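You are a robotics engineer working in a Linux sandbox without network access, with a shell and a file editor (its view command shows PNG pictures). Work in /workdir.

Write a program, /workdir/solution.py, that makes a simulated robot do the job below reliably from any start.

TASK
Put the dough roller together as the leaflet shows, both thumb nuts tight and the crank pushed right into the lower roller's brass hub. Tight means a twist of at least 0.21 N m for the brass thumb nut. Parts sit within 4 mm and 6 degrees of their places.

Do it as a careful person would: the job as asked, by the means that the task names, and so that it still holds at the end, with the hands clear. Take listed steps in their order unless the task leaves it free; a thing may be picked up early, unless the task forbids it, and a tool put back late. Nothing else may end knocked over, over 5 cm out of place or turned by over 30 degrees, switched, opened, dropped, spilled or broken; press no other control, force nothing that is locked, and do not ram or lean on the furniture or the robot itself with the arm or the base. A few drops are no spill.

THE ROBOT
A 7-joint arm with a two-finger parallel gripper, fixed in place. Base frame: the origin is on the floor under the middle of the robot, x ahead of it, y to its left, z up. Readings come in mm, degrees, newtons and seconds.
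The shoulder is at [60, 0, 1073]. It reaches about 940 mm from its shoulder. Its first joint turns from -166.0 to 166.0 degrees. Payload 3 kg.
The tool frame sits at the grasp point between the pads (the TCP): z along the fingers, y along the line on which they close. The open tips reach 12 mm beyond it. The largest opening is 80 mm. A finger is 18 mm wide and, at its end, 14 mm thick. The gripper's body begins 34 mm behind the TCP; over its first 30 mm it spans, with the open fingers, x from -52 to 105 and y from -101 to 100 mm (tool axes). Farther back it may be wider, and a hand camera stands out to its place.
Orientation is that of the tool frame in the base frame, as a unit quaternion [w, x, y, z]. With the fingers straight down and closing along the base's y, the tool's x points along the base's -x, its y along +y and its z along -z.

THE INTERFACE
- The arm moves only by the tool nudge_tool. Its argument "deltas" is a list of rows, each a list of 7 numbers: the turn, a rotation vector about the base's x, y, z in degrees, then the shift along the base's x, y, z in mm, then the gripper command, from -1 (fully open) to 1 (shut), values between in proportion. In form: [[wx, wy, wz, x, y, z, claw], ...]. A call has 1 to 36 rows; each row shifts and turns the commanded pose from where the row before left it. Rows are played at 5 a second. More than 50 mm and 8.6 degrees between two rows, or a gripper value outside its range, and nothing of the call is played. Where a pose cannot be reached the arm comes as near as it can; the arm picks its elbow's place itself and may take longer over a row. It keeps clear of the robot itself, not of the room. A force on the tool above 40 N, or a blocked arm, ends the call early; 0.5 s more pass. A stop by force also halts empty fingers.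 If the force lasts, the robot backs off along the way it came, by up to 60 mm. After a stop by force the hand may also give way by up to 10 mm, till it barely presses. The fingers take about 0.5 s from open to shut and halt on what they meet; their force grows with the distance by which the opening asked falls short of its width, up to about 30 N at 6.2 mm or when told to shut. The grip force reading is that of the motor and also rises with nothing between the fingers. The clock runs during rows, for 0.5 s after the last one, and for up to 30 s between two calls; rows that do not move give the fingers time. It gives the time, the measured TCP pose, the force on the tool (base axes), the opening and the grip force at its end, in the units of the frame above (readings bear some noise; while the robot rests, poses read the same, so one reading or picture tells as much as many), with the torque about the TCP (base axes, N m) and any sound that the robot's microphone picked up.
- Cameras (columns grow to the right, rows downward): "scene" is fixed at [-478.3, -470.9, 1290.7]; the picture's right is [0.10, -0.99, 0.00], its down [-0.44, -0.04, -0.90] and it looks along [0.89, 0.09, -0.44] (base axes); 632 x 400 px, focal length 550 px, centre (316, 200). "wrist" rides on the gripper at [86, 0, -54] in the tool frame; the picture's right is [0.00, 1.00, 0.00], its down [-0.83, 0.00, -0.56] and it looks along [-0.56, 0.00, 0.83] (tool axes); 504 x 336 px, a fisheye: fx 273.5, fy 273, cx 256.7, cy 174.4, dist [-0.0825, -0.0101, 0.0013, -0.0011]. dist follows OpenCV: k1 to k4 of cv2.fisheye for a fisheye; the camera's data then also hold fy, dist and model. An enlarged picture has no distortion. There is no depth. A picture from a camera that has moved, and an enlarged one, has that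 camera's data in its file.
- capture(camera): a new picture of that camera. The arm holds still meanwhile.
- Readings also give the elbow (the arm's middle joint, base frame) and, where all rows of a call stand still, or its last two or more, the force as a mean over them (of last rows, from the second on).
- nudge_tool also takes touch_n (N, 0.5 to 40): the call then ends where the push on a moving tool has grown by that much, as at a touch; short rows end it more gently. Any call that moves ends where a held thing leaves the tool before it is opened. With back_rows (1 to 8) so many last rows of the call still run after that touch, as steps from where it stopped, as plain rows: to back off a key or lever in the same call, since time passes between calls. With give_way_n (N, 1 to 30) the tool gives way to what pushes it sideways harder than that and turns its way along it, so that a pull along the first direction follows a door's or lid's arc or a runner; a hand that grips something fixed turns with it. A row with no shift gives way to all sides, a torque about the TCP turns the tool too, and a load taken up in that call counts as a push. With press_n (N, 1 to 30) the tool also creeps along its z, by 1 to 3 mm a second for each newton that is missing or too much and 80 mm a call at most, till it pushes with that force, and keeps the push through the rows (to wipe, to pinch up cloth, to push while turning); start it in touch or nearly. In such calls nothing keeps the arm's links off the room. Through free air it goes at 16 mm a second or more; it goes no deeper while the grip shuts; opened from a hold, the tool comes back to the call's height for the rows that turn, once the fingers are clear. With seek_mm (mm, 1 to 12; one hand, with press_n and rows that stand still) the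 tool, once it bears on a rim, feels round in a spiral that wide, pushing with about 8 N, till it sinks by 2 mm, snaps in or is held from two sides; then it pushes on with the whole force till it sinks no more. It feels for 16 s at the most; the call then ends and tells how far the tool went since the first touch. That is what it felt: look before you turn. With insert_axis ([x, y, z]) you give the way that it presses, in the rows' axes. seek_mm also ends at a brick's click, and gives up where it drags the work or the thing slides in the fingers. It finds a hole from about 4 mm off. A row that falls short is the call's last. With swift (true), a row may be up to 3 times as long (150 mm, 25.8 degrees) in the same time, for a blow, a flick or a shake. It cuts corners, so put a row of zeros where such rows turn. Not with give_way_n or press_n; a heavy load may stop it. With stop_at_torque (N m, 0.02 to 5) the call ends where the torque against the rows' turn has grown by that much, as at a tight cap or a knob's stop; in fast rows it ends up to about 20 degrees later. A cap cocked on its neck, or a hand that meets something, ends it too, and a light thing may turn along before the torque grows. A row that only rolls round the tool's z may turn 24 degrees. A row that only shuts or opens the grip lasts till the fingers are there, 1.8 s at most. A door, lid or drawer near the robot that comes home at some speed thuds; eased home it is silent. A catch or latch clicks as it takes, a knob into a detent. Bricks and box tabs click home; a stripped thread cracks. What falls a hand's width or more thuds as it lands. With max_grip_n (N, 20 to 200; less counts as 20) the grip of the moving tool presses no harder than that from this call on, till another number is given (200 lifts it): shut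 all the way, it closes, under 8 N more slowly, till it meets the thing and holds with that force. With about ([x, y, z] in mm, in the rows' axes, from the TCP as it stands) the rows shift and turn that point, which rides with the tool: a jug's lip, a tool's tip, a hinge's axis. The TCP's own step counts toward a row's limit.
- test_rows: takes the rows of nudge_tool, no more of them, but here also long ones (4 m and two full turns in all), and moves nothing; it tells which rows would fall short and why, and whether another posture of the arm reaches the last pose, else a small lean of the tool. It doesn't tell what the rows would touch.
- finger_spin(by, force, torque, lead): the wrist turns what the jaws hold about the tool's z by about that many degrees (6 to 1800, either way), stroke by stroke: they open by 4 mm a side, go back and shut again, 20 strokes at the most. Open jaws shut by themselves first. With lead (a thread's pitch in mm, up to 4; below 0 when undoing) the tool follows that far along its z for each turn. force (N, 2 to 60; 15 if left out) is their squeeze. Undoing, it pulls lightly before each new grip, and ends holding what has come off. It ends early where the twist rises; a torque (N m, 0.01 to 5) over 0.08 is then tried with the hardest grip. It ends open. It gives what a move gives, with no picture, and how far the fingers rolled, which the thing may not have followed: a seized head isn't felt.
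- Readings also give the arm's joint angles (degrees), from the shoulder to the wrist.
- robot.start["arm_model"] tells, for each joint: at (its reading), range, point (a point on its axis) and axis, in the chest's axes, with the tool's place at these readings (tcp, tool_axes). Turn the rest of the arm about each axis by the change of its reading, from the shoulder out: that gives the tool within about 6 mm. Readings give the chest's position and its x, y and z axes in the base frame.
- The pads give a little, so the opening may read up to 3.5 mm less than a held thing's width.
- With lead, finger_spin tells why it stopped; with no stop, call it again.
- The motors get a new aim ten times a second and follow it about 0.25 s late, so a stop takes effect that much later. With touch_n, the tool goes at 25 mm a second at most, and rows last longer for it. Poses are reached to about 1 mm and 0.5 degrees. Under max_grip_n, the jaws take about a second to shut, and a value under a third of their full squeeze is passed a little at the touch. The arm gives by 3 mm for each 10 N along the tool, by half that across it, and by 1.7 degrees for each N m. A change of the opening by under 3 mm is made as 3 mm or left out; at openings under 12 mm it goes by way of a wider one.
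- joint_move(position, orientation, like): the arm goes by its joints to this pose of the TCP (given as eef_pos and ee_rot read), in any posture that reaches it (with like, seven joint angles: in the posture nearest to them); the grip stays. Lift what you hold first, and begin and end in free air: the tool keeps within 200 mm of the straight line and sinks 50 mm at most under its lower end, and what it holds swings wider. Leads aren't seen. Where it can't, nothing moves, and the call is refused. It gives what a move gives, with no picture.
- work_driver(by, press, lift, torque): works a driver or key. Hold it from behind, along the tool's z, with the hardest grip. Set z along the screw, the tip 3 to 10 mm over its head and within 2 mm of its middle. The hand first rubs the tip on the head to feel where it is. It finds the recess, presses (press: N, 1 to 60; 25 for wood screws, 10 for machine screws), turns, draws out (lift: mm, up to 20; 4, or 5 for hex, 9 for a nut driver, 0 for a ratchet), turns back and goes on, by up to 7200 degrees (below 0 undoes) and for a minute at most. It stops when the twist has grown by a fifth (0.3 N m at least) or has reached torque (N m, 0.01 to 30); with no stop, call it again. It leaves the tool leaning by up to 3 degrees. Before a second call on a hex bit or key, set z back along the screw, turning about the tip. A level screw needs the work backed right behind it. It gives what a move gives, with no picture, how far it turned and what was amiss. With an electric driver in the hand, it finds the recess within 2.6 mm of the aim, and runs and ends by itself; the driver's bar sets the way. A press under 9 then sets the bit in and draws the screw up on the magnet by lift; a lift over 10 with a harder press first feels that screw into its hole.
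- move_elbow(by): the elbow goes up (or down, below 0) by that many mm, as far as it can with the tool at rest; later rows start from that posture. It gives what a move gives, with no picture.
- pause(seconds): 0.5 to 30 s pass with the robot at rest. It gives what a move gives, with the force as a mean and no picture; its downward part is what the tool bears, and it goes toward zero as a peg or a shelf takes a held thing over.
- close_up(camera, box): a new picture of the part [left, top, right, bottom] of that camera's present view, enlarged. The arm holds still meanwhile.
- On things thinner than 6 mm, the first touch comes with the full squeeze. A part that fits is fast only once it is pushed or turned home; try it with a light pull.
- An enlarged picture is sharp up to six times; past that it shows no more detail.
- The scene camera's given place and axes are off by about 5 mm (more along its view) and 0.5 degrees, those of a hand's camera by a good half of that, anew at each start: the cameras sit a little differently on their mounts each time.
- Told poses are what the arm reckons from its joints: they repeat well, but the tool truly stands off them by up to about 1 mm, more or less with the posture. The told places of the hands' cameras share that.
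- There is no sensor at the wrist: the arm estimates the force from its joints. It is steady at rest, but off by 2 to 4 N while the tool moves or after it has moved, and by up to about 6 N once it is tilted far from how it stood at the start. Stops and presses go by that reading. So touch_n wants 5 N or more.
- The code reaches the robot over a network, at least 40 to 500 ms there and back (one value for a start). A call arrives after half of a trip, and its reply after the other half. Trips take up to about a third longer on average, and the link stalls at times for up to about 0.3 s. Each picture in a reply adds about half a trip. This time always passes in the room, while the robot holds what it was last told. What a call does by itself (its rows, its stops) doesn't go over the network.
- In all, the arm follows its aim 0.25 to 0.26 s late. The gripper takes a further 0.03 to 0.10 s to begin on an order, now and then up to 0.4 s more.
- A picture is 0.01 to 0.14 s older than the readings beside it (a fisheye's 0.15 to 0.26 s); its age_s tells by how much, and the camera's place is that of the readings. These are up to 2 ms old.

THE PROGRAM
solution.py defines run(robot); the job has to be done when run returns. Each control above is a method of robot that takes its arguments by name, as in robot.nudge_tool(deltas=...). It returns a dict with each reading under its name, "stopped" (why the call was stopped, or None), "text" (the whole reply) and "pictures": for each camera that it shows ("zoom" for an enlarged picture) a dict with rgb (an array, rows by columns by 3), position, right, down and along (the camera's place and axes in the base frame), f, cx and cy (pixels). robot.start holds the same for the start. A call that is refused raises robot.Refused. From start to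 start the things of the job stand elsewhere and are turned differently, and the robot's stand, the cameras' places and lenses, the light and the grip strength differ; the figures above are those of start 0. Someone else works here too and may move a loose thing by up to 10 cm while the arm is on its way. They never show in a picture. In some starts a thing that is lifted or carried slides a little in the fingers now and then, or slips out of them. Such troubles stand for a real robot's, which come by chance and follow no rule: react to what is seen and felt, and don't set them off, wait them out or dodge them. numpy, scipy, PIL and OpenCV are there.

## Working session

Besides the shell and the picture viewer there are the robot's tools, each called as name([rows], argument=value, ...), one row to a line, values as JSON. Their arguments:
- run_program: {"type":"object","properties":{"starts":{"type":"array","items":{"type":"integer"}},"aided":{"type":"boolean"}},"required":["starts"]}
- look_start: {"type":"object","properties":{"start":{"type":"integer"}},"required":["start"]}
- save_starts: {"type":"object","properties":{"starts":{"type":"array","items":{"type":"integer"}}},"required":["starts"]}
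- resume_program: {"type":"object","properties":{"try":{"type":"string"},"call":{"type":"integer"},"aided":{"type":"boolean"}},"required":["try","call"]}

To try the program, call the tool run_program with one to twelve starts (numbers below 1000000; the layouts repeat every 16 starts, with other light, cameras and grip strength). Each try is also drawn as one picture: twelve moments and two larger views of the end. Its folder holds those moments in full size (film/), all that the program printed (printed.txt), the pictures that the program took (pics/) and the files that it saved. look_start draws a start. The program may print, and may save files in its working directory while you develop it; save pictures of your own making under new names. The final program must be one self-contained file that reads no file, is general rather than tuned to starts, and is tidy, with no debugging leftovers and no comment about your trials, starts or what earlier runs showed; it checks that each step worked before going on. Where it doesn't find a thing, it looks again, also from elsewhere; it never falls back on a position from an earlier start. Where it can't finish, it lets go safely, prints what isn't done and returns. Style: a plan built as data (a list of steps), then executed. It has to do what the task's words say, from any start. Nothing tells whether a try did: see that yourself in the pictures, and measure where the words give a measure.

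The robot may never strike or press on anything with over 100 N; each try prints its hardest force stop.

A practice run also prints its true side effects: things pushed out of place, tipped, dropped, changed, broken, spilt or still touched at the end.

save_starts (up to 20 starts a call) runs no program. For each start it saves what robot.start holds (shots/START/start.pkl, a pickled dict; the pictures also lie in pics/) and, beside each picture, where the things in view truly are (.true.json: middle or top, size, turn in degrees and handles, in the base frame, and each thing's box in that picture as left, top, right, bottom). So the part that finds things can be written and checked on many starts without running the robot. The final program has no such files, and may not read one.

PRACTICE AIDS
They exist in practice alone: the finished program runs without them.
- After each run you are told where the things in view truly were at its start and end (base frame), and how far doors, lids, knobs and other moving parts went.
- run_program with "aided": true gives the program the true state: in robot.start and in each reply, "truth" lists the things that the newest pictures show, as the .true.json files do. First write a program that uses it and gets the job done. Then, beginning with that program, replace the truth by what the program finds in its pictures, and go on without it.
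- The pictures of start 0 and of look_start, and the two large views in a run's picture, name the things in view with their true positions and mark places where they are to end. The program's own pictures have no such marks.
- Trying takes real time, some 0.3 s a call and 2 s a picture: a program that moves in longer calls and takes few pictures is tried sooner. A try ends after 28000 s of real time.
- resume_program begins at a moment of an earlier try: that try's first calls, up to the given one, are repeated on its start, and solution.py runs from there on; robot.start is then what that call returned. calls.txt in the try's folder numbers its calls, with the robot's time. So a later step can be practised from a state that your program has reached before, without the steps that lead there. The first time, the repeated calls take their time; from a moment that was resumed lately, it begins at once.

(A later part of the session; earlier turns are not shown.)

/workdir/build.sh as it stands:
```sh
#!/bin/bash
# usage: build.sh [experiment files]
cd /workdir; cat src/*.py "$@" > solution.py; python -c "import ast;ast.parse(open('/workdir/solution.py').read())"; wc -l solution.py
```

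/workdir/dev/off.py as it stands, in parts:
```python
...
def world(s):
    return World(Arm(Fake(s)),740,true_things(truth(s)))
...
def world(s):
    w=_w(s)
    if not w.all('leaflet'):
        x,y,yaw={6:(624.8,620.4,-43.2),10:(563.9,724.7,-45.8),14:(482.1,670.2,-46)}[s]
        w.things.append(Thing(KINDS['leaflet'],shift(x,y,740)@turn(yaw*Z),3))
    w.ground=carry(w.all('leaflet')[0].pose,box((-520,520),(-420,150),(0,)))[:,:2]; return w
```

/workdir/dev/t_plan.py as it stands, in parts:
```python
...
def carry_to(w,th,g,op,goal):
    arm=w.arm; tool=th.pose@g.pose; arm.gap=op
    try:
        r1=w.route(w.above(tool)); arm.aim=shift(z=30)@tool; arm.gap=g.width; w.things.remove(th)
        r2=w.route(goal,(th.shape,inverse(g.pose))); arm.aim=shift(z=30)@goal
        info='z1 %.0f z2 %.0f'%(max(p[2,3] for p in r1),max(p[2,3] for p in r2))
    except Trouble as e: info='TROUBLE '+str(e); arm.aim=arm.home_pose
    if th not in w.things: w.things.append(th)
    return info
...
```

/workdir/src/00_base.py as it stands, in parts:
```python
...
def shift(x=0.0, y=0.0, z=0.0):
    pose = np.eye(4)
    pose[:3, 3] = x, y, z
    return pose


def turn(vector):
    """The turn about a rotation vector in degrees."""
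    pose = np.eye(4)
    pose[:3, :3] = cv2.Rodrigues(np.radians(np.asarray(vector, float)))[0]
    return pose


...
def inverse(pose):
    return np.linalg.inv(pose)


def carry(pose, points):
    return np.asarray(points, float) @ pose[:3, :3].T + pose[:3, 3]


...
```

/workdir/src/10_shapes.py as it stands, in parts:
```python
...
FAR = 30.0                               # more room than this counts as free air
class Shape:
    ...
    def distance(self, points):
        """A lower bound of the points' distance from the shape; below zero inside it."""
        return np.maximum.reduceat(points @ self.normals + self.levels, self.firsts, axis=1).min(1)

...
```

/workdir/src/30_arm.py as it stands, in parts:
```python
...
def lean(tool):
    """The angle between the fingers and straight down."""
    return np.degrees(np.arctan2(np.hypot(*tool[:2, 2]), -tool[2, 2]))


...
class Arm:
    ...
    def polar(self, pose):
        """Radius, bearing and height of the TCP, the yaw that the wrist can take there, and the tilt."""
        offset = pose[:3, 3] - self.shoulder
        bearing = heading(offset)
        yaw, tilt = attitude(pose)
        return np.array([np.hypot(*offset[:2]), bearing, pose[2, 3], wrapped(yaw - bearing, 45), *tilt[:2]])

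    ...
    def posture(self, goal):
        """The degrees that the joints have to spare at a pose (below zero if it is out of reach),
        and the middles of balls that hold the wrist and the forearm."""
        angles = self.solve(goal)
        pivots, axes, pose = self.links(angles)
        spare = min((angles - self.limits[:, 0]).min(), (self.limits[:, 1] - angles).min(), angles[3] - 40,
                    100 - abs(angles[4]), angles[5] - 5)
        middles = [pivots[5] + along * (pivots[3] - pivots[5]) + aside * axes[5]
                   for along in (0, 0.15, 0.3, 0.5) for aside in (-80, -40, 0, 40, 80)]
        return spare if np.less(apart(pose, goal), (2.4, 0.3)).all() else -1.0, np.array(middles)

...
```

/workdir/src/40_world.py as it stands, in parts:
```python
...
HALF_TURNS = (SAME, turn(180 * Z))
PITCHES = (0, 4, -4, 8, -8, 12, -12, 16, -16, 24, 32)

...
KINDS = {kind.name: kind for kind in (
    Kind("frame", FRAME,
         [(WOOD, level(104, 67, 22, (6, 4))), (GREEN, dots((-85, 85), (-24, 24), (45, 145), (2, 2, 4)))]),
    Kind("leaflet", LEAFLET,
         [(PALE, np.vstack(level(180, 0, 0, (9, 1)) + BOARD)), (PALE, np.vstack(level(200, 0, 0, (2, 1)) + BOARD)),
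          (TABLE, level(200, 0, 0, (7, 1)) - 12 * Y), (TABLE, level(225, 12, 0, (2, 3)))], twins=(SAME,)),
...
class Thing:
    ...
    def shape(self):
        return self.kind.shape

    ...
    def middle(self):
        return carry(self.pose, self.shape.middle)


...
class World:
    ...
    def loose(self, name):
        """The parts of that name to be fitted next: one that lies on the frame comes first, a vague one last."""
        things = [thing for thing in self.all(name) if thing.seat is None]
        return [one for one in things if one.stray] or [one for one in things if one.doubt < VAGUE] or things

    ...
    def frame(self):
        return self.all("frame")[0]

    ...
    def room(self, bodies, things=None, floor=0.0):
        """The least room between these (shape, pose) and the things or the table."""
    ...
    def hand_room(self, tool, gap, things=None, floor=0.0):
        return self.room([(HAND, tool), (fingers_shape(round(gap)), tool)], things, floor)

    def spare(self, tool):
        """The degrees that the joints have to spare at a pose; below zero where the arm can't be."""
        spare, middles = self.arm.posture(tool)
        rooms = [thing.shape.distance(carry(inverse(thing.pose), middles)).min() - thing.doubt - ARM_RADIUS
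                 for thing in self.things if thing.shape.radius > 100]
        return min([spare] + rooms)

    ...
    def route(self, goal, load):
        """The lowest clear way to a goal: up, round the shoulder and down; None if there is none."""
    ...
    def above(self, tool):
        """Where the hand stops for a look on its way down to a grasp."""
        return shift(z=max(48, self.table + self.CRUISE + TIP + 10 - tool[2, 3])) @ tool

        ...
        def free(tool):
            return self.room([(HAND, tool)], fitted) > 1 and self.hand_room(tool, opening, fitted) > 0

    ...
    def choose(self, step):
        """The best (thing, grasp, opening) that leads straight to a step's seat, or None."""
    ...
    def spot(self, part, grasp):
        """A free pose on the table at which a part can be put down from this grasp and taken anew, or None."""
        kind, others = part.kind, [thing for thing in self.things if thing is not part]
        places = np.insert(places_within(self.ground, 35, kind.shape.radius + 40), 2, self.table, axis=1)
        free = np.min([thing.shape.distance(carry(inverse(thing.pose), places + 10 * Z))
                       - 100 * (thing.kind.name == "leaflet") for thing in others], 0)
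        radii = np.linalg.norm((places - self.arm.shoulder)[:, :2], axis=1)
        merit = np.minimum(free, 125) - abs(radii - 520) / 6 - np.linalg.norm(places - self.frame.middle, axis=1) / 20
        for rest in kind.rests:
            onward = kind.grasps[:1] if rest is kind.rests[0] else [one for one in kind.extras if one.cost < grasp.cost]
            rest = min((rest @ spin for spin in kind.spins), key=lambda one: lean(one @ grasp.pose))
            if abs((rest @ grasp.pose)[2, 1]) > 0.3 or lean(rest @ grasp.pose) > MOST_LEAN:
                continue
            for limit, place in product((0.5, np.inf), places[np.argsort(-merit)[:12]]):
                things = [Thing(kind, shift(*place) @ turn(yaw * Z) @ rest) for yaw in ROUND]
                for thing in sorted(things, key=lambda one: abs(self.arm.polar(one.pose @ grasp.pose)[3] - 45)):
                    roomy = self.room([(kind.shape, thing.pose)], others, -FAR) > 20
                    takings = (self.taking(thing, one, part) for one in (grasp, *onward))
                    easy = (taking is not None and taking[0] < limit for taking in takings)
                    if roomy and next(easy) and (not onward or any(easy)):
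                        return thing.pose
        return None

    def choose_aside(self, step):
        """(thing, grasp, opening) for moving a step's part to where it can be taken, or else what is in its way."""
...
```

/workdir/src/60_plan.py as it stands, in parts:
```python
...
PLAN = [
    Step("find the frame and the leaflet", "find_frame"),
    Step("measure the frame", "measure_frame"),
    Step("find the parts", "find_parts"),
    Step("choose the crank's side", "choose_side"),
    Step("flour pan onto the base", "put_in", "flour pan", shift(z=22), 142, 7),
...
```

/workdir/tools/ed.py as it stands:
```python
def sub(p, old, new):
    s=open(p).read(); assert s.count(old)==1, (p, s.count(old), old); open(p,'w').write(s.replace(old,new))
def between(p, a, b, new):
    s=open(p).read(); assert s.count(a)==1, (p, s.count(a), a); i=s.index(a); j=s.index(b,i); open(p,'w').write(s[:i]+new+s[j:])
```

```bash
cd /workdir && python - <<'E'
s=open('dev/t_plan.py').read()
s=s.replace("r1=w.route(w.above(tool));","r1=w.route(w.above(tool),None);").replace("except Trouble as e: info='TROUBLE '+str(e)","except TypeError as e: info='TROUBLE '+str((r1 is None,r2 is None))")
open('dev/t_plan.py','w').write(s)
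E
cat > dev/t_moved.py <<'E'
from off import *
rng=np.random.default_rng(int(sys.argv[1])); t0=time.time(); bad=0; tot=0
while time.time()-t0<float(sys.argv[2]):
  for name in ('flour pan','bearing block','pressure pad','thumb nut','crank','bridge plate','drive roller','plain roller'):
    s=int(rng.integers(16)); w=world(s); kind=KINDS[name]; t=time.time()
    if s==11: w.frame.pose=w.frame.pose@turn(180*Z)
    n=[i for i,st in enumerate(PLAN) if st.part==name][-1]; step=PLAN[n]
    for st in PLAN[:n]:
        if st.part:
            th=w.loose(st.part)[int(rng.integers(len(w.loose(st.part))))]; th.seat=st.seat; th.pose=w.frame.pose@st.seat; th.doubt=.3
    if not w.loose(name): continue
    th=w.loose(name)[0]; P0=th.pose.copy(); others=[x for x in w.things if x is not th]; sides=ConvexHull(w.ground).equations
    if 'roller' in name: P0[2,3]=762.5
    for _ in range(200):
        a=rng.uniform(0,360); th.pose=shift(*carry(turn(a*Z),rng.uniform(40,100 if 'roller' not in name else 200)*X))@P0@turn(rng.uniform(-10,10)*Z)
        if w.room([(kind.shape,th.pose)],others,-FAR)>5 and (th.middle[:2]@sides[:,:2].T+sides[:,2]).max()<-30: break
    else: continue
    th.doubt=1; out=[]; r=w.arm.polar(th.pose)[0]; room=w.room([(kind.shape,th.pose)],others,-FAR)
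    for _ in range(6):
        if w.choose(step): out.append('OK'); break
        a=w.choose_aside(step)
        if not a: out.append('STUCK'); break
        x,g,op=a; P=w.spot(x,g); out.append('%s c%.0f'%('' if x is th else x.kind.name,g.cost)); x.pose=P
    tot+=1
    if out[-1]!='OK': bad+=1; print(s,name,'r %.0f room %.0f'%(r,room),'in frame',carry(inverse(w.frame.pose),th.middle),out,'%.0f s'%(time.time()-t),flush=True)
print(bad,'of',tot)
E
export OMP_NUM_THREADS=1; (python dev/t_plan.py 0 1 2 3 4 5 6 7 8 9 10 11 12 13 14 15 > /tmp/p1.txt 2>&1 & python dev/t_moved.py 1 330 > /tmp/p2.txt 2>&1; wait); cat /tmp/p1.txt /tmp/p2.txt | cut -c1-170
```

```text
start 0
   second pressure pad          take 2.2 open 40 lean [ 0. -0.  0.] place 3.3 short 6.0 z1 954 z2 968 t 0.8 0.2
start 1
   second pressure pad          take 2.2 open 40 lean [-0. -0.  0.] place 3.2 short 6.0 z1 954 z2 968 t 0.8 0.1
start 2
   aside bearing block for second upper bearing block cost 2.5 (np.float64(0.5868917397429328), 39.7) z1 974 z2 901 t 0.8
start 3
   aside bearing block for second upper bearing block cost 2.0 (0.0, 39.7) z1 974 z2 967 t 0.9
start 4
start 5
   aside bearing block for second upper bearing block cost 2.0 (0.0, 39.7) z1 974 z2 857 t 0.6
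   second pressure pad          take 1.1 open 40 lean [-15.4  18.4   0. ] place 4.8 short 9.0 z1 954 z2 968 t 0.3 0.1
   aside crank for crank into the brass hub cost 1.5 (np.float64(1.781496337370419), 31.0) z1 975 z2 930 t 1.1
start 6
   aside bearing block for second upper bearing block cost 2.0 (0.0, 39.7) z1 974 z2 901 t 0.8
   aside pressure pad for second pressure pad cost 2.0 (np.float64(2.487077513751157), 47.5) z1 954 z2 908 t 1.4
start 7
   NONE crank into the brass hub
start 8
start 9
   aside bearing block for second upper bearing block cost 2.5 (0.0, 39.7) z1 974 z2 901 t 0.7
start 10
start 11
   NONE second upper bearing block
start 12
start 13
start 14
   aside bearing block for second upper bearing block cost 2.0 (0.0, 39.7) z1 974 z2 857 t 0.7
start 15
   aside crank for crank into the brass hub cost 1.5 (np.float64(2.143904317027891), 31.0) z1 975 z2 820 t 0.6
   aside crank for crank into the brass hub cost 0.0 (np.float64(0.2517642383057165), 31.0) z1 850 z2 820 t 1.1
   aside crank for crank into the brass hub cost 0.0 (np.float64(0.2517642383057165), 31.0) z1 850 z2 820 t 1.5
   NONE crank into the brass hub
6 drive roller r 897 room 12 in frame [262.3 288.7  22.5] ['STUCK'] 4 s
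12 plain roller r 992 room 27 in frame [-473.2   72.2   22.5] ['STUCK'] 1 s
2 plain roller r 926 room 14 in frame [-354.7  155.2   22.5] ['STUCK'] 1 s
4 crank r 440 room 30 in frame [217.5 -36.5   8. ] [' c2', ' c0', ' c0', ' c0', ' c0', ' c0'] 3 s
13 drive roller r 956 room 27 in frame [ -41.5 -499.8   22.5] ['STUCK'] 4 s
13 plain roller r 940 room 27 in frame [ -72.2 -438.7   22.5] ['STUCK'] 1 s
6 flour pan r 921 room 27 in frame [ 238.4 -391.8   10. ] ['STUCK'] 3 s
3 plain roller r 860 room 11 in frame [-454.3  156.5   22.5] ['STUCK'] 1 s
10 plain roller r 946 room 25 in frame [-247.8 -419.8   22.5] ['STUCK'] 1 s
12 drive roller r 876 room 27 in frame [-271.    77.3   22.5] ['STUCK'] 3 s
12 plain roller r 898 room 18 in frame [-363.5   43.7   22.5] ['STUCK'] 1 s
11 drive roller r 861 room 6 in frame [-108.6 -334.2   22.5] ['STUCK'] 3 s
3 plain roller r 894 room 18 in frame [-386.   240.    22.5] ['STUCK'] 1 s
12 plain roller r 840 room 6 in frame [-264.5   44.4   22.5] ['STUCK'] 1 s
0 drive roller r 715 room 8 in frame [-223.8  116.1   22.5] ['STUCK'] 3 s
13 plain roller r 938 room 27 in frame [ -52.1 -463.    22.5] ['STUCK'] 1 s
5 plain roller r 855 room 22 in frame [-372.7  267.5   22.5] ['STUCK'] 1 s
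5 crank r 413 room 6 in frame [ 135.1 -106.     8. ] ['STUCK'] 1 s
10 plain roller r 835 room 27 in frame [-223.6 -197.1   22.5] ['STUCK'] 1 s
14 plain roller r 779 room 18 in frame [-143.7 -203.1   22.5] ['STUCK'] 1 s
13 drive roller r 910 room 7 in frame [ -49.1 -414.7   22.5] ['STUCK'] 3 s
14 plain roller r 954 room 27 in frame [ -50.1 -482.7   22.5] ['STUCK'] 1 s
15 crank r 425 room 30 in frame [110.3 362.3   8. ] [' c2', ' c0', ' c0', ' c0', ' c0', ' c0'] 2 s
13 flour pan r 914 room 27 in frame [-211.3  282.3   10. ] ['STUCK'] 3 s
13 plain roller r 915 room 7 in frame [ -80.9 -381.9   22.5] ['STUCK'] 1 s
10 drive roller r 893 room 27 in frame [-218.9 -343.5   22.5] ['STUCK'] 3 s
5 plain roller r 684 room 19 in frame [-110.1  196.6   22.5] ['STUCK'] 1 s
6 plain roller r 816 room 6 in frame [224.6 111.2  22.5] ['STUCK'] 1 s
6 plain roller r 899 room 22 in frame [255.7 334.8  22.5] ['STUCK'] 1 s
12 plain roller r 884 room 19 in frame [-336.4   46.8   22.5] ['STUCK'] 1 s
6 plain roller r 905 room 6 in frame [254.9 353.   22.5] ['STUCK'] 2 s
6 drive roller r 894 room 7 in frame [247.  324.7  22.5] ['STUCK'] 5 s
5 plain roller r 935 room 27 in frame [-430.3  325.9   22.5] ['STUCK'] 1 s
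9 drive roller r 773 room 8 in frame [-201.8   87.6   22.5] ['STUCK'] 3 s
13 plain roller r 964 room 27 in frame [ -82.8 -465.2   22.5] ['STUCK'] 1 s
6 plain roller r 892 room 13 in frame [225.  390.3  22.5] ['STUCK'] 2 s
1 plain roller r 687 room 18 in frame [-134.1  182.3   22.5] ['STUCK'] 1 s
14 drive roller r 931 room 20 in frame [  -0.5 -475.4   22.5] ['STUCK'] 4 s
10 plain roller r 875 room 20 in frame [-204.6 -349.2   22.5] ['STUCK'] 1 s
8 drive roller r 887 room 22 in frame [ 393.  -185.    22.5] ['STUCK'] 5 s
10 thumb nut r 525 room 9 in frame [ 91.3 259.3   8.4] ['STUCK'] 1 s
11 plain roller r 900 room 14 in frame [-168.3 -319.1   22.5] ['STUCK'] 1 s
0 drive roller r 722 room 13 in frame [-222.4  121.8   22.5] ['STUCK'] 3 s
11 crank r 498 room 22 in frame [177.   29.2   8. ] ['STUCK'] 1 s
5 plain roller r 870 room 13 in frame [-302.   322.4   22.5] ['STUCK'] 1 s
8 drive roller r 810 room 6 in frame [ 217.5 -186.4   22.5] ['STUCK'] 4 s
9 plain roller r 935 room 27 in frame [-437.9  106.6   22.5] ['STUCK'] 2 s
14 drive roller r 899 room 24 in frame [ -49.2 -412.9   22.5] ['STUCK'] 5 s
14 plain roller r 944 room 15 in frame [  17.7 -504.6   22.5] ['STUCK'] 2 s
1 plain roller r 745 room 25 in frame [-198.2  234.    22.5] ['STUCK'] 1 s
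5 plain roller r 802 room 16 in frame [-310.7  241.8   22.5] ['STUCK'] 1 s
9 plain roller r 865 room 10 in frame [-363.    82.8   22.5] ['STUCK'] 1 s
6 flour pan r 878 room 27 in frame [ 191.5 -388.2   10. ] ['STUCK'] 5 s
11 drive roller r 891 room 24 in frame [-151.9 -310.6   22.5] ['STUCK'] 4 s
8 plain roller r 846 room 10 in frame [ 313.8 -189.3   22.5] ['STUCK'] 1 s
9 drive roller r 879 room 7 in frame [-377.7   76.1   22.5] ['STUCK'] 3 s
5 plain roller r 726 room 10 in frame [-189.2  214.6   22.5] ['STUCK'] 1 s
12 drive roller r 853 room 15 in frame [-250.6   65.7   22.5] ['STUCK'] 4 s
5 plain roller r 867 room 27 in frame [-375.   280.5   22.5] ['STUCK'] 1 s
14 plain roller r 873 room 9 in frame [ -86.6 -367.6   22.5] ['STUCK'] 1 s
1 plain roller r 640 room 14 in frame [-383.4   68.4   22.5] ['STUCK'] 1 s
4 flour pan r 879 room 13 in frame [236.2 309.9  10. ] ['STUCK'] 4 s
2 plain roller r 829 room 15 in frame [-182.7  134.4   22.5] ['STUCK'] 1 s
13 flour pan r 901 room 11 in frame [-206.4  225.3   10. ] ['STUCK'] 4 s
3 plain roller r 729 room 18 in frame [-188.9  148.5   22.5] ['STUCK'] 1 s
0 drive roller r 716 room 27 in frame [-166.4  130.7   22.5] ['STUCK'] 3 s
4 plain roller r 1004 room 27 in frame [-448.9  142.1   22.5] ['STUCK'] 2 s
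6 flour pan r 881 room 27 in frame [ 175.4 -424.2   10. ] ['STUCK'] 6 s
11 plain roller r 901 room 7 in frame [-166.7 -323.2   22.5] ['STUCK'] 2 s
12 plain roller r 899 room 5 in frame [-237.2  130.6   22.5] ['STUCK'] 1 s
1 drive roller r 720 room 11 in frame [-191.8  202.3   22.5] ['STUCK'] 3 s
2 drive roller r 878 room 12 in frame [-253.   149.    22.5] ['STUCK'] 3 s
14 plain roller r 890 room 12 in frame [ -64.9 -400.8   22.5] ['STUCK'] 2 s
2 plain roller r 840 room 11 in frame [-207.   135.9   22.5] ['STUCK'] 1 s
2 plain roller r 811 room 15 in frame [-427.9  -46.2   22.5] ['STUCK'] 1 s
7 crank r 297 room 6 in frame [ 139.2 -109.3    8. ] ['STUCK'] 1 s
12 drive roller r 887 room 23 in frame [-311.    65.4   22.5] ['STUCK'] 4 s
6 plain roller r 938 room 5 in frame [303.  315.6  22.5] ['STUCK'] 1 s
5 plain roller r 916 room 27 in frame [-441.9  296.6   22.5] ['STUCK'] 2 s
10 plain roller r 913 room 8 in frame [-209.3 -419.8   22.5] ['STUCK'] 1 s
9 plain roller r 881 room 5 in frame [-393.4   75.5   22.5] ['STUCK'] 1 s
9 drive roller r 918 room 10 in frame [-421.5   84.7   22.5] ['STUCK'] 4 s
7 drive roller r 716 room 9 in frame [-312.2  132.9   22.5] ['STUCK'] 4 s
9 plain roller r 950 room 14 in frame [-500.5   58.9   22.5] ['STUCK'] 2 s
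13 plain roller r 909 room 10 in frame [ -59.1 -404.5   22.5] ['STUCK'] 1 s
85 of 635
```

```bash
cd /workdir && grep -h "is not where it was\|did not close" runs/02[0-4]_*/printed.txt runs/030_*/printed.txt | sed -E 's/.*: the //' | sort | uniq -c; PYTHONPATH=tools python - <<'E'
from ed import *
A,V,S,W,P,J,H='src/30_arm.py','src/20_vision.py','src/35_survey.py','src/40_world.py','src/60_plan.py','src/70_job.py','src/10_shapes.py'
sub(A,'angles[5] - 5)','max(angles[5], 8))')
sub(W,'PITCHES = (0, 4, -4, 8, -8, 12, -12, 16, -16, 24, 32)','PITCHES = (0, 4, -4, 8, -8, 12, -12, 16, -16, 24, 32, 42)')
E
./build.sh; sed -i "s/,'drive roller','plain roller'):/):/" dev/t_moved.py; export OMP_NUM_THREADS=1; (python dev/t_plan.py 0 1 2 3 4 5 6 7 8 9 10 11 12 13 14 15 > /tmp/p1.txt 2>&1 & python dev/t_moved.py 1 240 > /tmp/p2.txt 2>&1; wait); cat /tmp/p1.txt /tmp/p2.txt | cut -c1-170
```

```text
      6 bearing block is not where it was
      1 fingers did not close on the bearing block as they should
      1 fingers did not close on the pressure pad as they should
      2 fingers did not close on the thumb nut as they should
      3 flour pan is not where it was
     14 plain roller is not where it was
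1834 solution.py
start 0
start 1
start 2
   aside bearing block for second upper bearing block cost 2.5 (np.float64(0.5868917397429328), 39.7) z1 974 z2 901 t 0.8
start 3
   aside bearing block for second upper bearing block cost 2.0 (0.0, 39.7) z1 974 z2 967 t 1.0
start 4
start 5
   aside bearing block for second upper bearing block cost 2.0 (0.0, 39.7) z1 974 z2 857 t 0.6
   second pressure pad          take 1.1 open 40 lean [-15.4  18.4   0. ] place 4.8 short 9.0 z1 954 z2 968 t 0.4 0.1
start 6
   second upper bearing block   take 1.9 open 41 lean [-24.7 -34.    0. ] place 3.2 short 6.0 z1 974 z2 988 t 0.3 0.2
   aside pressure pad for second pressure pad cost 2.0 (np.float64(2.487077513751157), 47.5) z1 954 z2 908 t 1.5
start 7
   aside crank for crank into the brass hub cost 2.0 (1.4, 20.2) z1 975 z2 820 t 0.6
start 8
start 9
   aside bearing block for second upper bearing block cost 2.5 (0.0, 39.7) z1 974 z2 901 t 0.7
start 10
start 11
   aside bearing block for second upper bearing block cost 4.0 (np.float64(2.96512797735367), 39.7) z1 974 z2 879 t 0.9
start 12
start 13
start 14
   aside bearing block for second upper bearing block cost 2.0 (0.0, 39.7) z1 974 z2 857 t 0.7
start 15
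   crank into the brass hub     take 2.4 open 31 lean [ 6.8 -4.2  0. ] place 2.6 short 0.0 z1 975 z2 968 t 0.3 0.9
6 flour pan r 900 room 27 in frame [ 205.  -410.8   10. ] ['STUCK'] 4 s
4 flour pan r 870 room 27 in frame [292.7 300.7  10. ] ['STUCK'] 5 s
4 flour pan r 902 room 27 in frame [274.2 332.3  10. ] ['STUCK'] 5 s
2 bearing block r 766 room 27 in frame [-158.7   75.7   23.2] ['STUCK'] 1 s
7 bridge plate r 575 room 15 in frame [219.4 111.7  11.7] ['STUCK'] 0 s
13 flour pan r 873 room 30 in frame [-156.8  338.3   10. ] ['STUCK'] 5 s
6 flour pan r 906 room 27 in frame [ 203.2 -425.9   10. ] ['STUCK'] 4 s
6 flour pan r 894 room 27 in frame [ 182.4 -437.2   10. ] ['STUCK'] 4 s
6 flour pan r 907 room 27 in frame [ 229.4 -377.    10. ] ['STUCK'] 4 s
6 flour pan r 863 room 22 in frame [ 212.3 -308.4   10. ] ['STUCK'] 5 s
4 flour pan r 875 room 13 in frame [239.5 306.   10. ] ['STUCK'] 5 s
4 flour pan r 899 room 27 in frame [258.9 330.1  10. ] ['STUCK'] 5 s
15 pressure pad r 831 room 30 in frame [-366.4 -174.1    7.9] ['STUCK'] 1 s
13 flour pan r 921 room 27 in frame [-216.5  289.3   10. ] ['STUCK'] 5 s
4 flour pan r 876 room 30 in frame [357.5 301.2  10. ] ['STUCK'] 6 s
6 flour pan r 881 room 25 in frame [ 229.4 -313.7   10. ] ['STUCK'] 5 s
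8 flour pan r 852 room 30 in frame [-447.5 -172.2   10. ] ['STUCK'] 6 s
17 of 707
```

```bash
cd /workdir && cat > dev/t_far.py <<'E'
from off import *
import collections
for s,xy in ((8,(-447.5,-172.2)),(6,(212.3,-308.4)),(4,(292.7,300.7)),(13,(-156.8,338.3)),(6,(205,-410.8)),(13,(-216.5,289.3)),(15,(-366.4,-174.1)),(2,(-158.7,75.7)),(7,(219.4,111.7))):
    w=world(s); name={15:'pressure pad',2:'bearing block',7:'bridge plate'}.get(s,'flour pan'); th=w.loose(name)[0]; th.pose[:2,3]=carry(w.frame.pose,(*xy,0))[:2]; th.doubt=1
    why=collections.Counter(); others=[o for o in w.things if o is not th]; best=None
    for g in th.kind.ways_aside:
        tool=th.pose@g.pose
        if lean(tool)>57: continue
        r=w.hand_room(tool,g.width+10,others,-FAR); me=w.hand_room(tool,g.width+10,[replace(th,doubt=1.)]); p=min(w.arm.posture(tool)[0],w.arm.posture(w.above(tool))[0]); sp=min(w.spare(tool),w.spare(w.above(tool)))
        k='joints' if p<=2 else 'self' if me<=.9 else 'room' if r<=2 else 'arm' if sp<=2 else 'ok'; why[k]+=1
        if k=='ok' and not best: best=(g.cost,w.spot(th,g) is not None)
        if k=='arm': why['arm best']=max(why.get('arm best',-99),round(sp))
    print(s,name,'r %.0f'%w.arm.polar(th.pose)[0],dict(why),best)
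E
OMP_NUM_THREADS=1 python dev/t_far.py
```

```text
8 flour pan r 852 {'joints': 347, 'ok': 36, 'self': 1} (2.5, False)
6 flour pan r 863 {'joints': 362, 'ok': 17, 'arm': 3, 'arm best': -9, 'room': 2} (3.5, False)
4 flour pan r 870 {'joints': 342, 'ok': 38, 'self': 3, 'room': 1} (3.0, False)
13 flour pan r 873 {'joints': 349, 'ok': 32, 'self': 3} (3.0, False)
6 flour pan r 900 {'joints': 384} None
13 flour pan r 921 {'joints': 380, 'ok': 4} (9.0, False)
15 pressure pad r 831 {'joints': 108, 'arm': 8, 'arm best': 2} None
2 bearing block r 766 {'room': 65, 'joints': 22, 'ok': 3} (np.float64(14.0), True)
7 bridge plate r 575 {'room': 6, 'self': 18} None
```

```bash
cd /workdir && PYTHONPATH=tools python - <<'E'
from ed import *
W='src/40_world.py'
between(W,'        free = np.min([thing.shape.distance(carry(inverse(thing.pose), places + 10 * Z))','        for rest in kind.rests:\n            onward','''        free = np.array([thing.shape.distance(carry(inverse(thing.pose), places + 10 * Z)) for thing in others])
        tall = np.array([thing.kind.name == "leaflet" for thing in others])
        radii = np.linalg.norm((places - self.arm.shoulder)[:, :2], axis=1)
        merit = np.minimum((free - 100 * tall[:, None]).min(0), 125) - abs(radii - 520) / 6 \\
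            - np.linalg.norm(places - self.frame.middle, axis=1) / 20
        fitting = (free.min(0) > 0.75 * kind.shape.radius + 15) & (radii < 800)
        places = places[fitting][np.argsort(-merit[fitting])[:16]]
''')
sub(W,'product((0.5, np.inf), places[np.argsort(-merit)[:12]])','product((0.5, np.inf), places)')
E
./build.sh; OMP_NUM_THREADS=1 python dev/t_far.py
```

```text
1837 solution.py
8 flour pan r 852 {'joints': 347, 'ok': 36, 'self': 1} (2.5, True)
6 flour pan r 863 {'joints': 362, 'ok': 17, 'arm': 3, 'arm best': -9, 'room': 2} (3.5, True)
4 flour pan r 870 {'joints': 342, 'ok': 38, 'self': 3, 'room': 1} (3.0, True)
13 flour pan r 873 {'joints': 349, 'ok': 32, 'self': 3} (3.0, True)
6 flour pan r 900 {'joints': 384} None
13 flour pan r 921 {'joints': 380, 'ok': 4} (9.0, True)
15 pressure pad r 831 {'joints': 108, 'arm': 8, 'arm best': 2} None
2 bearing block r 766 {'room': 65, 'joints': 22, 'ok': 3} (np.float64(14.0), True)
7 bridge plate r 575 {'room': 6, 'self': 18} None
```

```bash
cd /workdir && ./build.sh dev/trace.py
```

```text
1912 solution.py
```

run_program(starts=[96,99,100,103,104,107,108,110,111,113])

```text
start 96: the program ran to its end; ended at 1259 s after 508 calls; force stops 0; side effects: none; picture: runs/031_start96/film.png
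truly, at the start (base frame, mm): dough roller frame middle [481.0, -386.0, 831.0], turned -129.0 degrees; steel flour pan middle [358.0, -618.0, 750.0], turned -169.0 degrees; cream bearing block middle [546.0, -159.0, 763.0], turned 107.0 degrees; cream bearing block middle [392.0, -132.0, 763.0], turned 51.0 degrees; cream bearing block middle [547.0, -65.0, 763.0], turned 126.0 degrees; cream bearing block middle [622.0, -83.0, 763.0], turned 170.0 degrees; black pressure pad middle [384.0, -277.0, 748.0], turned 144.0 degrees; black pressure pad middle [470.0, -56.0, 748.0], turned -122.0 degrees; drive roller middle [645.0, -158.0, 768.0], turned -134.0 degrees; plain roller middle [707.0, -200.0, 768.0], turned -134.0 degrees; green bridge plate middle [236.0, -534.0, 752.0], turned -138.0 degrees; crank with a red handle middle [292.0, -342.0, 748.0], turned 127.0 degrees; brass thumb nut middle [203.0, -421.0, 748.0], turned -36.0 degrees; brass thumb nut middle [147.0, -516.0, 748.0], turned 116.0 degrees; wooden roller cradle middle [679.0, -174.0, 755.0], turned -134.0 degrees
truly, at the end (base frame, mm): dough roller frame middle [481.0, -385.0, 831.0], turned -129.0 degrees; steel flour pan middle [481.0, -386.0, 773.0], turned 51.0 degrees; cream bearing block middle [428.0, -451.0, 861.0], turned 51.0 degrees; cream bearing block middle [534.0, -319.0, 861.0], turned 51.0 degrees; cream bearing block middle [427.0, -452.0, 814.0], turned -129.0 degrees; cream bearing block middle [534.0, -319.0, 814.0], turned -129.0 degrees; black pressure pad middle [535.0, -319.0, 892.0], turned 51.0 degrees; black pressure pad middle [427.0, -451.0, 893.0], turned -129.0 degrees; drive roller middle [473.0, -394.0, 830.0], turned -129.0 degrees; plain roller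 middle [481.0, -386.0, 877.0], turned -129.0 degrees; green bridge plate middle [481.0, -386.0, 913.0], turned 51.0 degrees; crank with a red handle middle [392.0, -495.0, 802.0], turned -130.0 degrees; brass thumb nut middle [514.0, -303.0, 915.0], turned -87.0 degrees; brass thumb nut middle [447.0, -468.0, 915.0], turned 92.0 degrees
The dough roller is put together.

start 99: the program ran to its end; ended at 1340 s after 558 calls; force stops 0; side effects: none; picture: runs/031_start99/film.png
truly, at the start (base frame, mm): dough roller frame middle [385.0, 435.0, 831.0], turned -42.0 degrees; steel flour pan middle [653.0, 356.0, 750.0], turned -41.0 degrees; cream bearing block middle [120.0, 439.0, 763.0], turned -96.0 degrees; cream bearing block middle [24.0, 566.0, 763.0], turned -130.0 degrees; cream bearing block middle [487.0, 520.0, 763.0], turned -128.0 degrees; cream bearing block middle [289.0, 316.0, 763.0], turned -153.0 degrees; black pressure pad middle [233.0, 368.0, 748.0], turned -156.0 degrees; black pressure pad middle [178.0, 416.0, 748.0], turned 28.0 degrees; drive roller middle [190.0, 632.0, 768.0], turned -51.0 degrees; plain roller middle [240.0, 688.0, 768.0], turned -51.0 degrees; green bridge plate middle [556.0, 206.0, 752.0], turned -41.0 degrees; crank with a red handle middle [415.0, 179.0, 748.0], turned -137.0 degrees; brass thumb nut middle [516.0, 129.0, 748.0], turned 7.0 degrees; brass thumb nut middle [609.0, 47.0, 748.0], turned -145.0 degrees; wooden roller cradle middle [210.0, 664.0, 755.0], turned -51.0 degrees
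truly, at the end (base frame, mm): dough roller frame middle [385.0, 435.0, 831.0], turned -43.0 degrees; steel flour pan middle [385.0, 434.0, 773.0], turned 137.0 degrees; cream bearing block middle [322.0, 492.0, 814.0], turned -42.0 degrees; cream bearing block middle [447.0, 377.0, 814.0], turned -43.0 degrees; cream bearing block middle [322.0, 492.0, 861.0], turned 137.0 degrees; cream bearing block middle [447.0, 377.0, 861.0], turned -43.0 degrees; black pressure pad middle [322.0, 493.0, 892.0], turned 137.0 degrees; black pressure pad middle [447.0, 378.0, 893.0], turned -42.0 degrees; drive roller middle [392.0, 427.0, 830.0], turned -43.0 degrees; plain roller middle [384.0, 435.0, 877.0], turned -43.0 degrees; green bridge plate middle [384.0, 436.0, 913.0], turned 137.0 degrees; crank with a red handle middle [487.0, 337.0, 802.0], turned -44.0 degrees; brass thumb nut middle [304.0, 474.0, 915.0], turned -148.0 degrees; brass thumb nut middle [465.0, 397.0, 915.0], turned 46.0 degrees
The dough roller is put together.

start 100: the program ran to its end; ended at 1292 s after 526 calls; force stops 0; side effects: none; picture: runs/031_start100/film.png
truly, at the start (base frame, mm): dough roller frame middle [396.0, 528.0, 831.0], turned -57.0 degrees; steel flour pan middle [754.0, 415.0, 750.0], turned 177.0 degrees; cream bearing block middle [243.0, 398.0, 763.0], turned -90.0 degrees; cream bearing block middle [137.0, 482.0, 763.0], turned -148.0 degrees; cream bearing block middle [12.0, 618.0, 763.0], turned -21.0 degrees; cream bearing block middle [81.0, 636.0, 763.0], turned -105.0 degrees; black pressure pad middle [209.0, 507.0, 748.0], turned 82.0 degrees; black pressure pad middle [7.0, 706.0, 748.0], turned -152.0 degrees; drive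 roller middle [222.0, 728.0, 768.0], turned -53.0 degrees; plain roller middle [273.0, 783.0, 768.0], turned -53.0 degrees; green bridge plate middle [548.0, 287.0, 752.0], turned -27.0 degrees; crank with a red handle middle [403.0, 257.0, 748.0], turned 137.0 degrees; brass thumb nut middle [506.0, 164.0, 748.0], turned -52.0 degrees; brass thumb nut middle [651.0, 134.0, 748.0], turned -23.0 degrees
truly, at the end (base frame, mm): dough roller frame middle [396.0, 528.0, 831.0], turned -57.0 degrees; steel flour pan middle [396.0, 528.0, 773.0], turned 123.0 degrees; cream bearing block middle [349.0, 598.0, 861.0], turned -57.0 degrees; cream bearing block middle [443.0, 457.0, 814.0], turned -57.0 degrees; cream bearing block middle [442.0, 457.0, 861.0], turned -57.0 degrees; cream bearing block middle [349.0, 599.0, 814.0], turned 123.0 degrees; black pressure pad middle [349.0, 599.0, 893.0], turned 123.0 degrees; black pressure pad middle [442.0, 457.0, 893.0], turned 122.0 degrees; drive roller middle [402.0, 518.0, 830.0], turned -57.0 degrees; plain roller middle [396.0, 528.0, 877.0], turned -57.0 degrees; green bridge plate middle [396.0, 530.0, 913.0], turned 123.0 degrees; crank with a red handle middle [472.0, 408.0, 802.0], turned -58.0 degrees; brass thumb nut middle [327.0, 584.0, 916.0], turned 85.0 degrees; brass thumb nut middle [464.0, 471.0, 915.0], turned -98.0 degrees
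first lower bearing block: the bearing block is not where it was
The dough roller is put together.

start 103: the program ran to its end; ended at 1486 s after 571 calls; force stops 0; side effects: none; picture: runs/031_start103/film.png
truly, at the start (base frame, mm): dough roller frame middle [348.0, 360.0, 831.0], turned -51.0 degrees; steel flour pan middle [659.0, 253.0, 750.0], turned -46.0 degrees; cream bearing block middle [309.0, 202.0, 763.0], turned 164.0 degrees; cream bearing block middle [455.0, 468.0, 763.0], turned -4.0 degrees; cream bearing block middle [219.0, 290.0, 763.0], turned -180.0 degrees; cream bearing block middle [386.0, 569.0, 763.0], turned -102.0 degrees; black pressure pad middle [145.0, 388.0, 748.0], turned 154.0 degrees; black pressure pad middle [40.0, 562.0, 748.0], turned 19.0 degrees; drive roller middle [170.0, 571.0, 768.0], turned -32.0 degrees; plain roller middle [200.0, 640.0, 768.0], turned -32.0 degrees; green bridge plate middle [538.0, 177.0, 752.0], turned -44.0 degrees; crank with a red handle middle [395.0, 140.0, 748.0], turned 19.0 degrees; brass thumb nut middle [521.0, 54.0, 748.0], turned 83.0 degrees; brass thumb nut middle [598.0, -22.0, 748.0], turned 151.0 degrees
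truly, at the end (base frame, mm): dough roller frame middle [348.0, 360.0, 831.0], turned -51.0 degrees; steel flour pan middle [349.0, 360.0, 773.0], turned 129.0 degrees; cream bearing block middle [293.0, 426.0, 861.0], turned 129.0 degrees; cream bearing block middle [402.0, 294.0, 815.0], turned 130.0 degrees; cream bearing block middle [402.0, 295.0, 861.0], turned -51.0 degrees; cream bearing block middle [293.0, 426.0, 814.0], turned 130.0 degrees; black pressure pad middle [293.0, 426.0, 893.0], turned 130.0 degrees; black pressure pad middle [401.0, 295.0, 893.0], turned -51.0 degrees; drive roller middle [354.0, 351.0, 830.0], turned -50.0 degrees; plain roller middle [347.0, 361.0, 877.0], turned -50.0 degrees; green bridge plate middle [348.0, 361.0, 913.0], turned 129.0 degrees; crank with a red handle middle [436.0, 250.0, 802.0], turned -52.0 degrees; brass thumb nut middle [274.0, 409.0, 915.0], turned 67.0 degrees; brass thumb nut middle [422.0, 311.0, 915.0], turned 6.0 degrees
second upper bearing block: the fingers did not close on the bearing block as they should
The dough roller is put together.

start 104: the program ran to its end; ended at 1438 s after 536 calls; force stops 0; side effects: none; picture: runs/031_start104/film.png
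truly, at the start (base frame, mm): dough roller frame middle [430.0, 446.0, 831.0], turned 136.0 degrees; steel flour pan middle [778.0, 283.0, 750.0], turned -64.0 degrees; cream bearing block middle [462.0, 571.0, 763.0], turned -60.0 degrees; cream bearing block middle [191.0, 498.0, 763.0], turned -95.0 degrees; cream bearing block middle [349.0, 348.0, 763.0], turned 8.0 degrees; cream bearing block middle [309.0, 388.0, 763.0], turned -52.0 degrees; black pressure pad middle [239.0, 568.0, 748.0], turned -59.0 degrees; black pressure pad middle [241.0, 468.0, 748.0], turned -114.0 degrees; drive roller middle [258.0, 655.0, 768.0], turned -43.0 degrees; plain roller middle [299.0, 718.0, 768.0], turned -43.0 degrees; green bridge plate middle [571.0, 247.0, 752.0], turned -41.0 degrees; crank with a red handle middle [428.0, 202.0, 748.0], turned -45.0 degrees; brass thumb nut middle [567.0, 92.0, 748.0], turned -59.0 degrees; brass thumb nut middle [716.0, 127.0, 748.0], turned -121.0 degrees
truly, at the end (base frame, mm): dough roller frame middle [430.0, 446.0, 831.0], turned 136.0 degrees; steel flour pan middle [430.0, 445.0, 773.0], turned -44.0 degrees; cream bearing block middle [369.0, 505.0, 814.0], turned -45.0 degrees; cream bearing block middle [491.0, 386.0, 814.0], turned 135.0 degrees; cream bearing block middle [369.0, 505.0, 861.0], turned -44.0 degrees; black pressure pad middle [369.0, 505.0, 892.0], turned 136.0 degrees; drive roller middle [422.0, 454.0, 830.0], turned 136.0 degrees; plain roller middle [428.0, 446.0, 877.0], turned -44.0 degrees; green bridge plate middle [429.0, 446.0, 913.0], turned 136.0 degrees; crank with a red handle middle [329.0, 545.0, 802.0], turned 134.0 degrees; brass thumb nut middle [351.0, 487.0, 915.0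], turned -4.0 degrees; brass thumb nut middle [509.0, 405.0, 915.0], turned -158.0 degrees; wooden roller cradle middle [275.0, 692.0, 755.0], turned -43.0 degrees
flour pan onto the base: the flour pan is not where it was
The dough roller is put together.

start 107: the program ran to its end; ended at 1453 s after 563 calls; force stops 0; side effects: none; picture: runs/031_start107/film.png
truly, at the start (base frame, mm): dough roller frame middle [496.0, 473.0, 831.0], turned 40.0 degrees; steel flour pan middle [756.0, 258.0, 750.0], turned -47.0 degrees; cream bearing block middle [427.0, 599.0, 763.0], turned 29.0 degrees; cream bearing block middle [276.0, 531.0, 763.0], turned -170.0 degrees; cream bearing block middle [373.0, 359.0, 763.0], turned -146.0 degrees; cream bearing block middle [87.0, 619.0, 763.0], turned 33.0 degrees; black pressure pad middle [282.0, 382.0, 748.0], turned -160.0 degrees; black pressure pad middle [149.0, 535.0, 748.0], turned -87.0 degrees; drive roller middle [284.0, 669.0, 768.0], turned -59.0 degrees; plain roller middle [341.0, 718.0, 768.0], turned -59.0 degrees; green bridge plate middle [554.0, 245.0, 752.0], turned -42.0 degrees; crank with a red handle middle [415.0, 254.0, 748.0], turned 134.0 degrees; brass thumb nut middle [471.0, 165.0, 748.0], turned -57.0 degrees; brass thumb nut middle [658.0, 160.0, 748.0], turned -140.0 degrees; wooden roller cradle middle [308.0, 699.0, 755.0], turned -59.0 degrees
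truly, at the end (base frame, mm): dough roller frame middle [496.0, 472.0, 831.0], turned 39.0 degrees; steel flour pan middle [497.0, 473.0, 773.0], turned 39.0 degrees; cream bearing block middle [431.0, 419.0, 814.0], turned 39.0 degrees; cream bearing block middle [431.0, 418.0, 861.0], turned -141.0 degrees; cream bearing block middle [562.0, 526.0, 861.0], turned -140.0 degrees; cream bearing block middle [562.0, 527.0, 814.0], turned -140.0 degrees; black pressure pad middle [431.0, 418.0, 892.0], turned -140.0 degrees; drive roller middle [487.0, 466.0, 830.0], turned -140.0 degrees; plain roller middle [497.0, 472.0, 877.0], turned -140.0 degrees; green bridge plate middle [496.0, 472.0, 913.0], turned -140.0 degrees; crank with a red handle middle [387.0, 382.0, 802.0], turned -142.0 degrees; brass thumb nut middle [545.0, 546.0, 915.0], turned 98.0 degrees; brass thumb nut middle [447.0, 398.0, 915.0], turned 153.0 degrees
first pressure pad: the fingers did not close on the pressure pad as they should
The dough roller is put together.

start 108: the program ran to its end; ended at 1484 s after 601 calls; force stops 0; side effects: none; picture: runs/031_start108/film.png
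truly, at the start (base frame, mm): dough roller frame middle [447.0, 563.0, 831.0], turned -52.0 degrees; steel flour pan middle [700.0, 383.0, 750.0], turned -167.0 degrees; cream bearing block middle [190.0, 638.0, 763.0], turned -154.0 degrees; cream bearing block middle [89.0, 608.0, 763.0], turned -177.0 degrees; cream bearing block middle [230.0, 468.0, 763.0], turned 7.0 degrees; cream bearing block middle [392.0, 418.0, 763.0], turned 104.0 degrees; black pressure pad middle [170.0, 500.0, 748.0], turned 113.0 degrees; black pressure pad middle [209.0, 578.0, 748.0], turned -167.0 degrees; drive roller middle [185.0, 742.0, 768.0], turned -42.0 degrees; plain roller middle [226.0, 805.0, 768.0], turned -42.0 degrees; green bridge plate middle [562.0, 294.0, 752.0], turned -45.0 degrees; crank with a red handle middle [283.0, 378.0, 748.0], turned -88.0 degrees; brass thumb nut middle [401.0, 309.0, 748.0], turned -29.0 degrees; brass thumb nut middle [592.0, 132.0, 748.0], turned -13.0 degrees
truly, at the end (base frame, mm): dough roller frame middle [446.0, 563.0, 831.0], turned -52.0 degrees; steel flour pan middle [446.0, 562.0, 773.0], turned -52.0 degrees; cream bearing block middle [393.0, 630.0, 861.0], turned -52.0 degrees; cream bearing block middle [394.0, 629.0, 814.0], turned 128.0 degrees; cream bearing block middle [499.0, 495.0, 861.0], turned -52.0 degrees; cream bearing block middle [499.0, 495.0, 814.0], turned -52.0 degrees; black pressure pad middle [393.0, 630.0, 892.0], turned 128.0 degrees; black pressure pad middle [499.0, 496.0, 893.0], turned 128.0 degrees; drive roller middle [453.0, 553.0, 830.0], turned -52.0 degrees; plain roller middle [447.0, 562.0, 877.0], turned -52.0 degrees; green bridge plate middle [445.0, 563.0, 913.0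], turned 128.0 degrees; crank with a red handle middle [532.0, 450.0, 802.0], turned -53.0 degrees; brass thumb nut middle [373.0, 614.0, 915.0], turned -134.0 degrees; brass thumb nut middle [519.0, 512.0, 915.0], turned 170.0 degrees
first pressure pad: the fingers did not close on the pressure pad as they should
The dough roller is put together.

start 110: the program ran to its end; ended at 1390 s after 503 calls; force stops 0; side effects: none; picture: runs/031_start110/film.png
truly, at the start (base frame, mm): dough roller frame middle [315.0, 470.0, 831.0], turned -161.0 degrees; steel flour pan middle [580.0, 401.0, 750.0], turned -42.0 degrees; cream bearing block middle [65.0, 517.0, 763.0], turned -180.0 degrees; cream bearing block middle [4.0, 638.0, 763.0], turned -91.0 degrees; cream bearing block middle [96.0, 638.0, 763.0], turned -133.0 degrees; cream bearing block middle [369.0, 700.0, 763.0], turned -152.0 degrees; black pressure pad middle [138.0, 552.0, 748.0], turned 112.0 degrees; black pressure pad middle [3.0, 570.0, 748.0], turned -137.0 degrees; drive roller middle [168.0, 722.0, 768.0], turned -41.0 degrees; plain roller middle [207.0, 786.0, 768.0], turned -41.0 degrees; green bridge plate middle [702.0, 242.0, 752.0], turned -137.0 degrees; crank with a red handle middle [442.0, 280.0, 748.0], turned -19.0 degrees; brass thumb nut middle [487.0, 118.0, 748.0], turned 128.0 degrees; brass thumb nut middle [591.0, 52.0, 748.0], turned 167.0 degrees; wooden roller cradle middle [182.0, 758.0, 755.0], turned -41.0 degrees
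truly, at the end (base frame, mm): dough roller frame middle [315.0, 470.0, 831.0], turned -161.0 degrees; steel flour pan middle [315.0, 470.0, 773.0], turned 19.0 degrees; cream bearing block middle [395.0, 497.0, 814.0], turned 19.0 degrees; cream bearing block middle [234.0, 442.0, 814.0], turned -161.0 degrees; cream bearing block middle [235.0, 442.0, 861.0], turned -161.0 degrees; black pressure pad middle [234.0, 442.0, 892.0], turned -161.0 degrees; drive roller middle [304.0, 466.0, 830.0], turned -161.0 degrees; plain roller middle [314.0, 470.0, 877.0], turned -161.0 degrees; green bridge plate middle [314.0, 469.0, 913.0], turned -161.0 degrees; crank with a red handle middle [180.0, 426.0, 802.0], turned -163.0 degrees; brass thumb nut middle [387.0, 522.0, 915.0], turned 165.0 degrees; brass thumb nut middle [242.0, 418.0, 915.0], turned -121.0 degrees
The dough roller is put together.

start 111: the program ran to its end; ended at 1526 s after 583 calls; force stops 0; side effects: none; picture: runs/031_start111/film.png
truly, at the start (base frame, mm): dough roller frame middle [502.0, 110.0, 831.0], turned -161.0 degrees; steel flour pan middle [628.0, -85.0, 750.0], turned 166.0 degrees; cream bearing block middle [348.0, 283.0, 763.0], turned 82.0 degrees; cream bearing block middle [463.0, 435.0, 763.0], turned 92.0 degrees; cream bearing block middle [669.0, 164.0, 763.0], turned 60.0 degrees; cream bearing block middle [473.0, 266.0, 763.0], turned -167.0 degrees; black pressure pad middle [692.0, 252.0, 748.0], turned -132.0 degrees; black pressure pad middle [722.0, 382.0, 748.0], turned 136.0 degrees; drive roller middle [549.0, 381.0, 768.0], turned -93.0 degrees; plain roller middle [624.0, 390.0, 768.0], turned -93.0 degrees; green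 bridge plate middle [480.0, -165.0, 752.0], turned -90.0 degrees; crank with a red handle middle [370.0, -95.0, 748.0], turned 58.0 degrees; brass thumb nut middle [385.0, -187.0, 748.0], turned -92.0 degrees; brass thumb nut middle [357.0, -240.0, 748.0], turned 29.0 degrees; leaflet middle [845.0, -37.0, 873.0], turned -95.0 degrees
truly, at the end (base frame, mm): dough roller frame middle [501.0, 111.0, 831.0], turned -161.0 degrees; steel flour pan middle [501.0, 111.0, 773.0], turned -161.0 degrees; cream bearing block middle [582.0, 139.0, 861.0], turned 20.0 degrees; cream bearing block middle [582.0, 139.0, 814.0], turned 20.0 degrees; cream bearing block middle [421.0, 83.0, 861.0], turned -160.0 degrees; cream bearing block middle [421.0, 83.0, 814.0], turned -161.0 degrees; black pressure pad middle [421.0, 82.0, 892.0], turned -161.0 degrees; drive roller middle [491.0, 108.0, 830.0], turned -161.0 degrees; plain roller middle [502.0, 112.0, 877.0], turned -161.0 degrees; green bridge plate middle [501.0, 111.0, 913.0], turned -160.0 degrees; crank with a red handle middle [367.0, 66.0, 802.0], turned -162.0 degrees; brass thumb nut middle [573.0, 163.0, 915.0], turned -72.0 degrees; brass thumb nut middle [429.0, 58.0, 915.0], turned 68.0 degrees
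flour pan onto the base: the fingers did not close on the flour pan as they should
The dough roller is put together.

start 113: the program ran to its end; ended at 1513 s after 596 calls; force stops 0; side effects: none; picture: runs/031_start113/film.png
truly, at the start (base frame, mm): dough roller frame middle [403.0, 382.0, 831.0], turned -31.0 degrees; steel flour pan middle [628.0, 249.0, 750.0], turned -11.0 degrees; cream bearing block middle [252.0, 303.0, 763.0], turned 172.0 degrees; cream bearing block middle [154.0, 306.0, 763.0], turned 19.0 degrees; cream bearing block middle [293.0, 260.0, 763.0], turned 80.0 degrees; cream bearing block middle [58.0, 414.0, 763.0], turned 143.0 degrees; black pressure pad middle [191.0, 405.0, 748.0], turned 71.0 degrees; black pressure pad middle [108.0, 462.0, 748.0], turned 67.0 degrees; drive roller middle [227.0, 581.0, 768.0], turned -57.0 degrees; plain roller middle [282.0, 633.0, 768.0], turned -57.0 degrees; green bridge plate middle [527.0, 152.0, 752.0], turned -45.0 degrees; crank with a red handle middle [364.0, 167.0, 748.0], turned -67.0 degrees; brass thumb nut middle [440.0, 14.0, 748.0], turned -27.0 degrees; brass thumb nut middle [507.0, -19.0, 748.0], turned 44.0 degrees; leaflet middle [611.0, 585.0, 873.0], turned -52.0 degrees
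truly, at the end (base frame, mm): dough roller frame middle [402.0, 381.0, 831.0], turned -31.0 degrees; steel flour pan middle [402.0, 381.0, 773.0], turned 149.0 degrees; cream bearing block middle [330.0, 424.0, 814.0], turned 149.0 degrees; cream bearing block middle [329.0, 425.0, 861.0], turned -31.0 degrees; cream bearing block middle [475.0, 338.0, 861.0], turned -31.0 degrees; cream bearing block middle [476.0, 338.0, 814.0], turned -31.0 degrees; black pressure pad middle [329.0, 425.0, 892.0], turned -31.0 degrees; black pressure pad middle [475.0, 337.0, 893.0], turned -31.0 degrees; drive roller middle [412.0, 375.0, 830.0], turned -31.0 degrees; plain roller middle [402.0, 382.0, 877.0], turned -31.0 degrees; green bridge plate middle [403.0, 381.0, 913.0], turned 149.0 degrees; crank with a red handle middle [524.0, 308.0, 802.0], turned -32.0 degrees; brass thumb nut middle [316.0, 403.0, 915.0], turned -102.0 degrees; brass thumb nut middle [488.0, 360.0, 915.0], turned 27.0 degrees; leaflet middle [611.0, 585.0, 873.0], turned -52.0 degrees
flour pan onto the base: the fingers met something on their way to the flour pan
The dough roller is put together.
```

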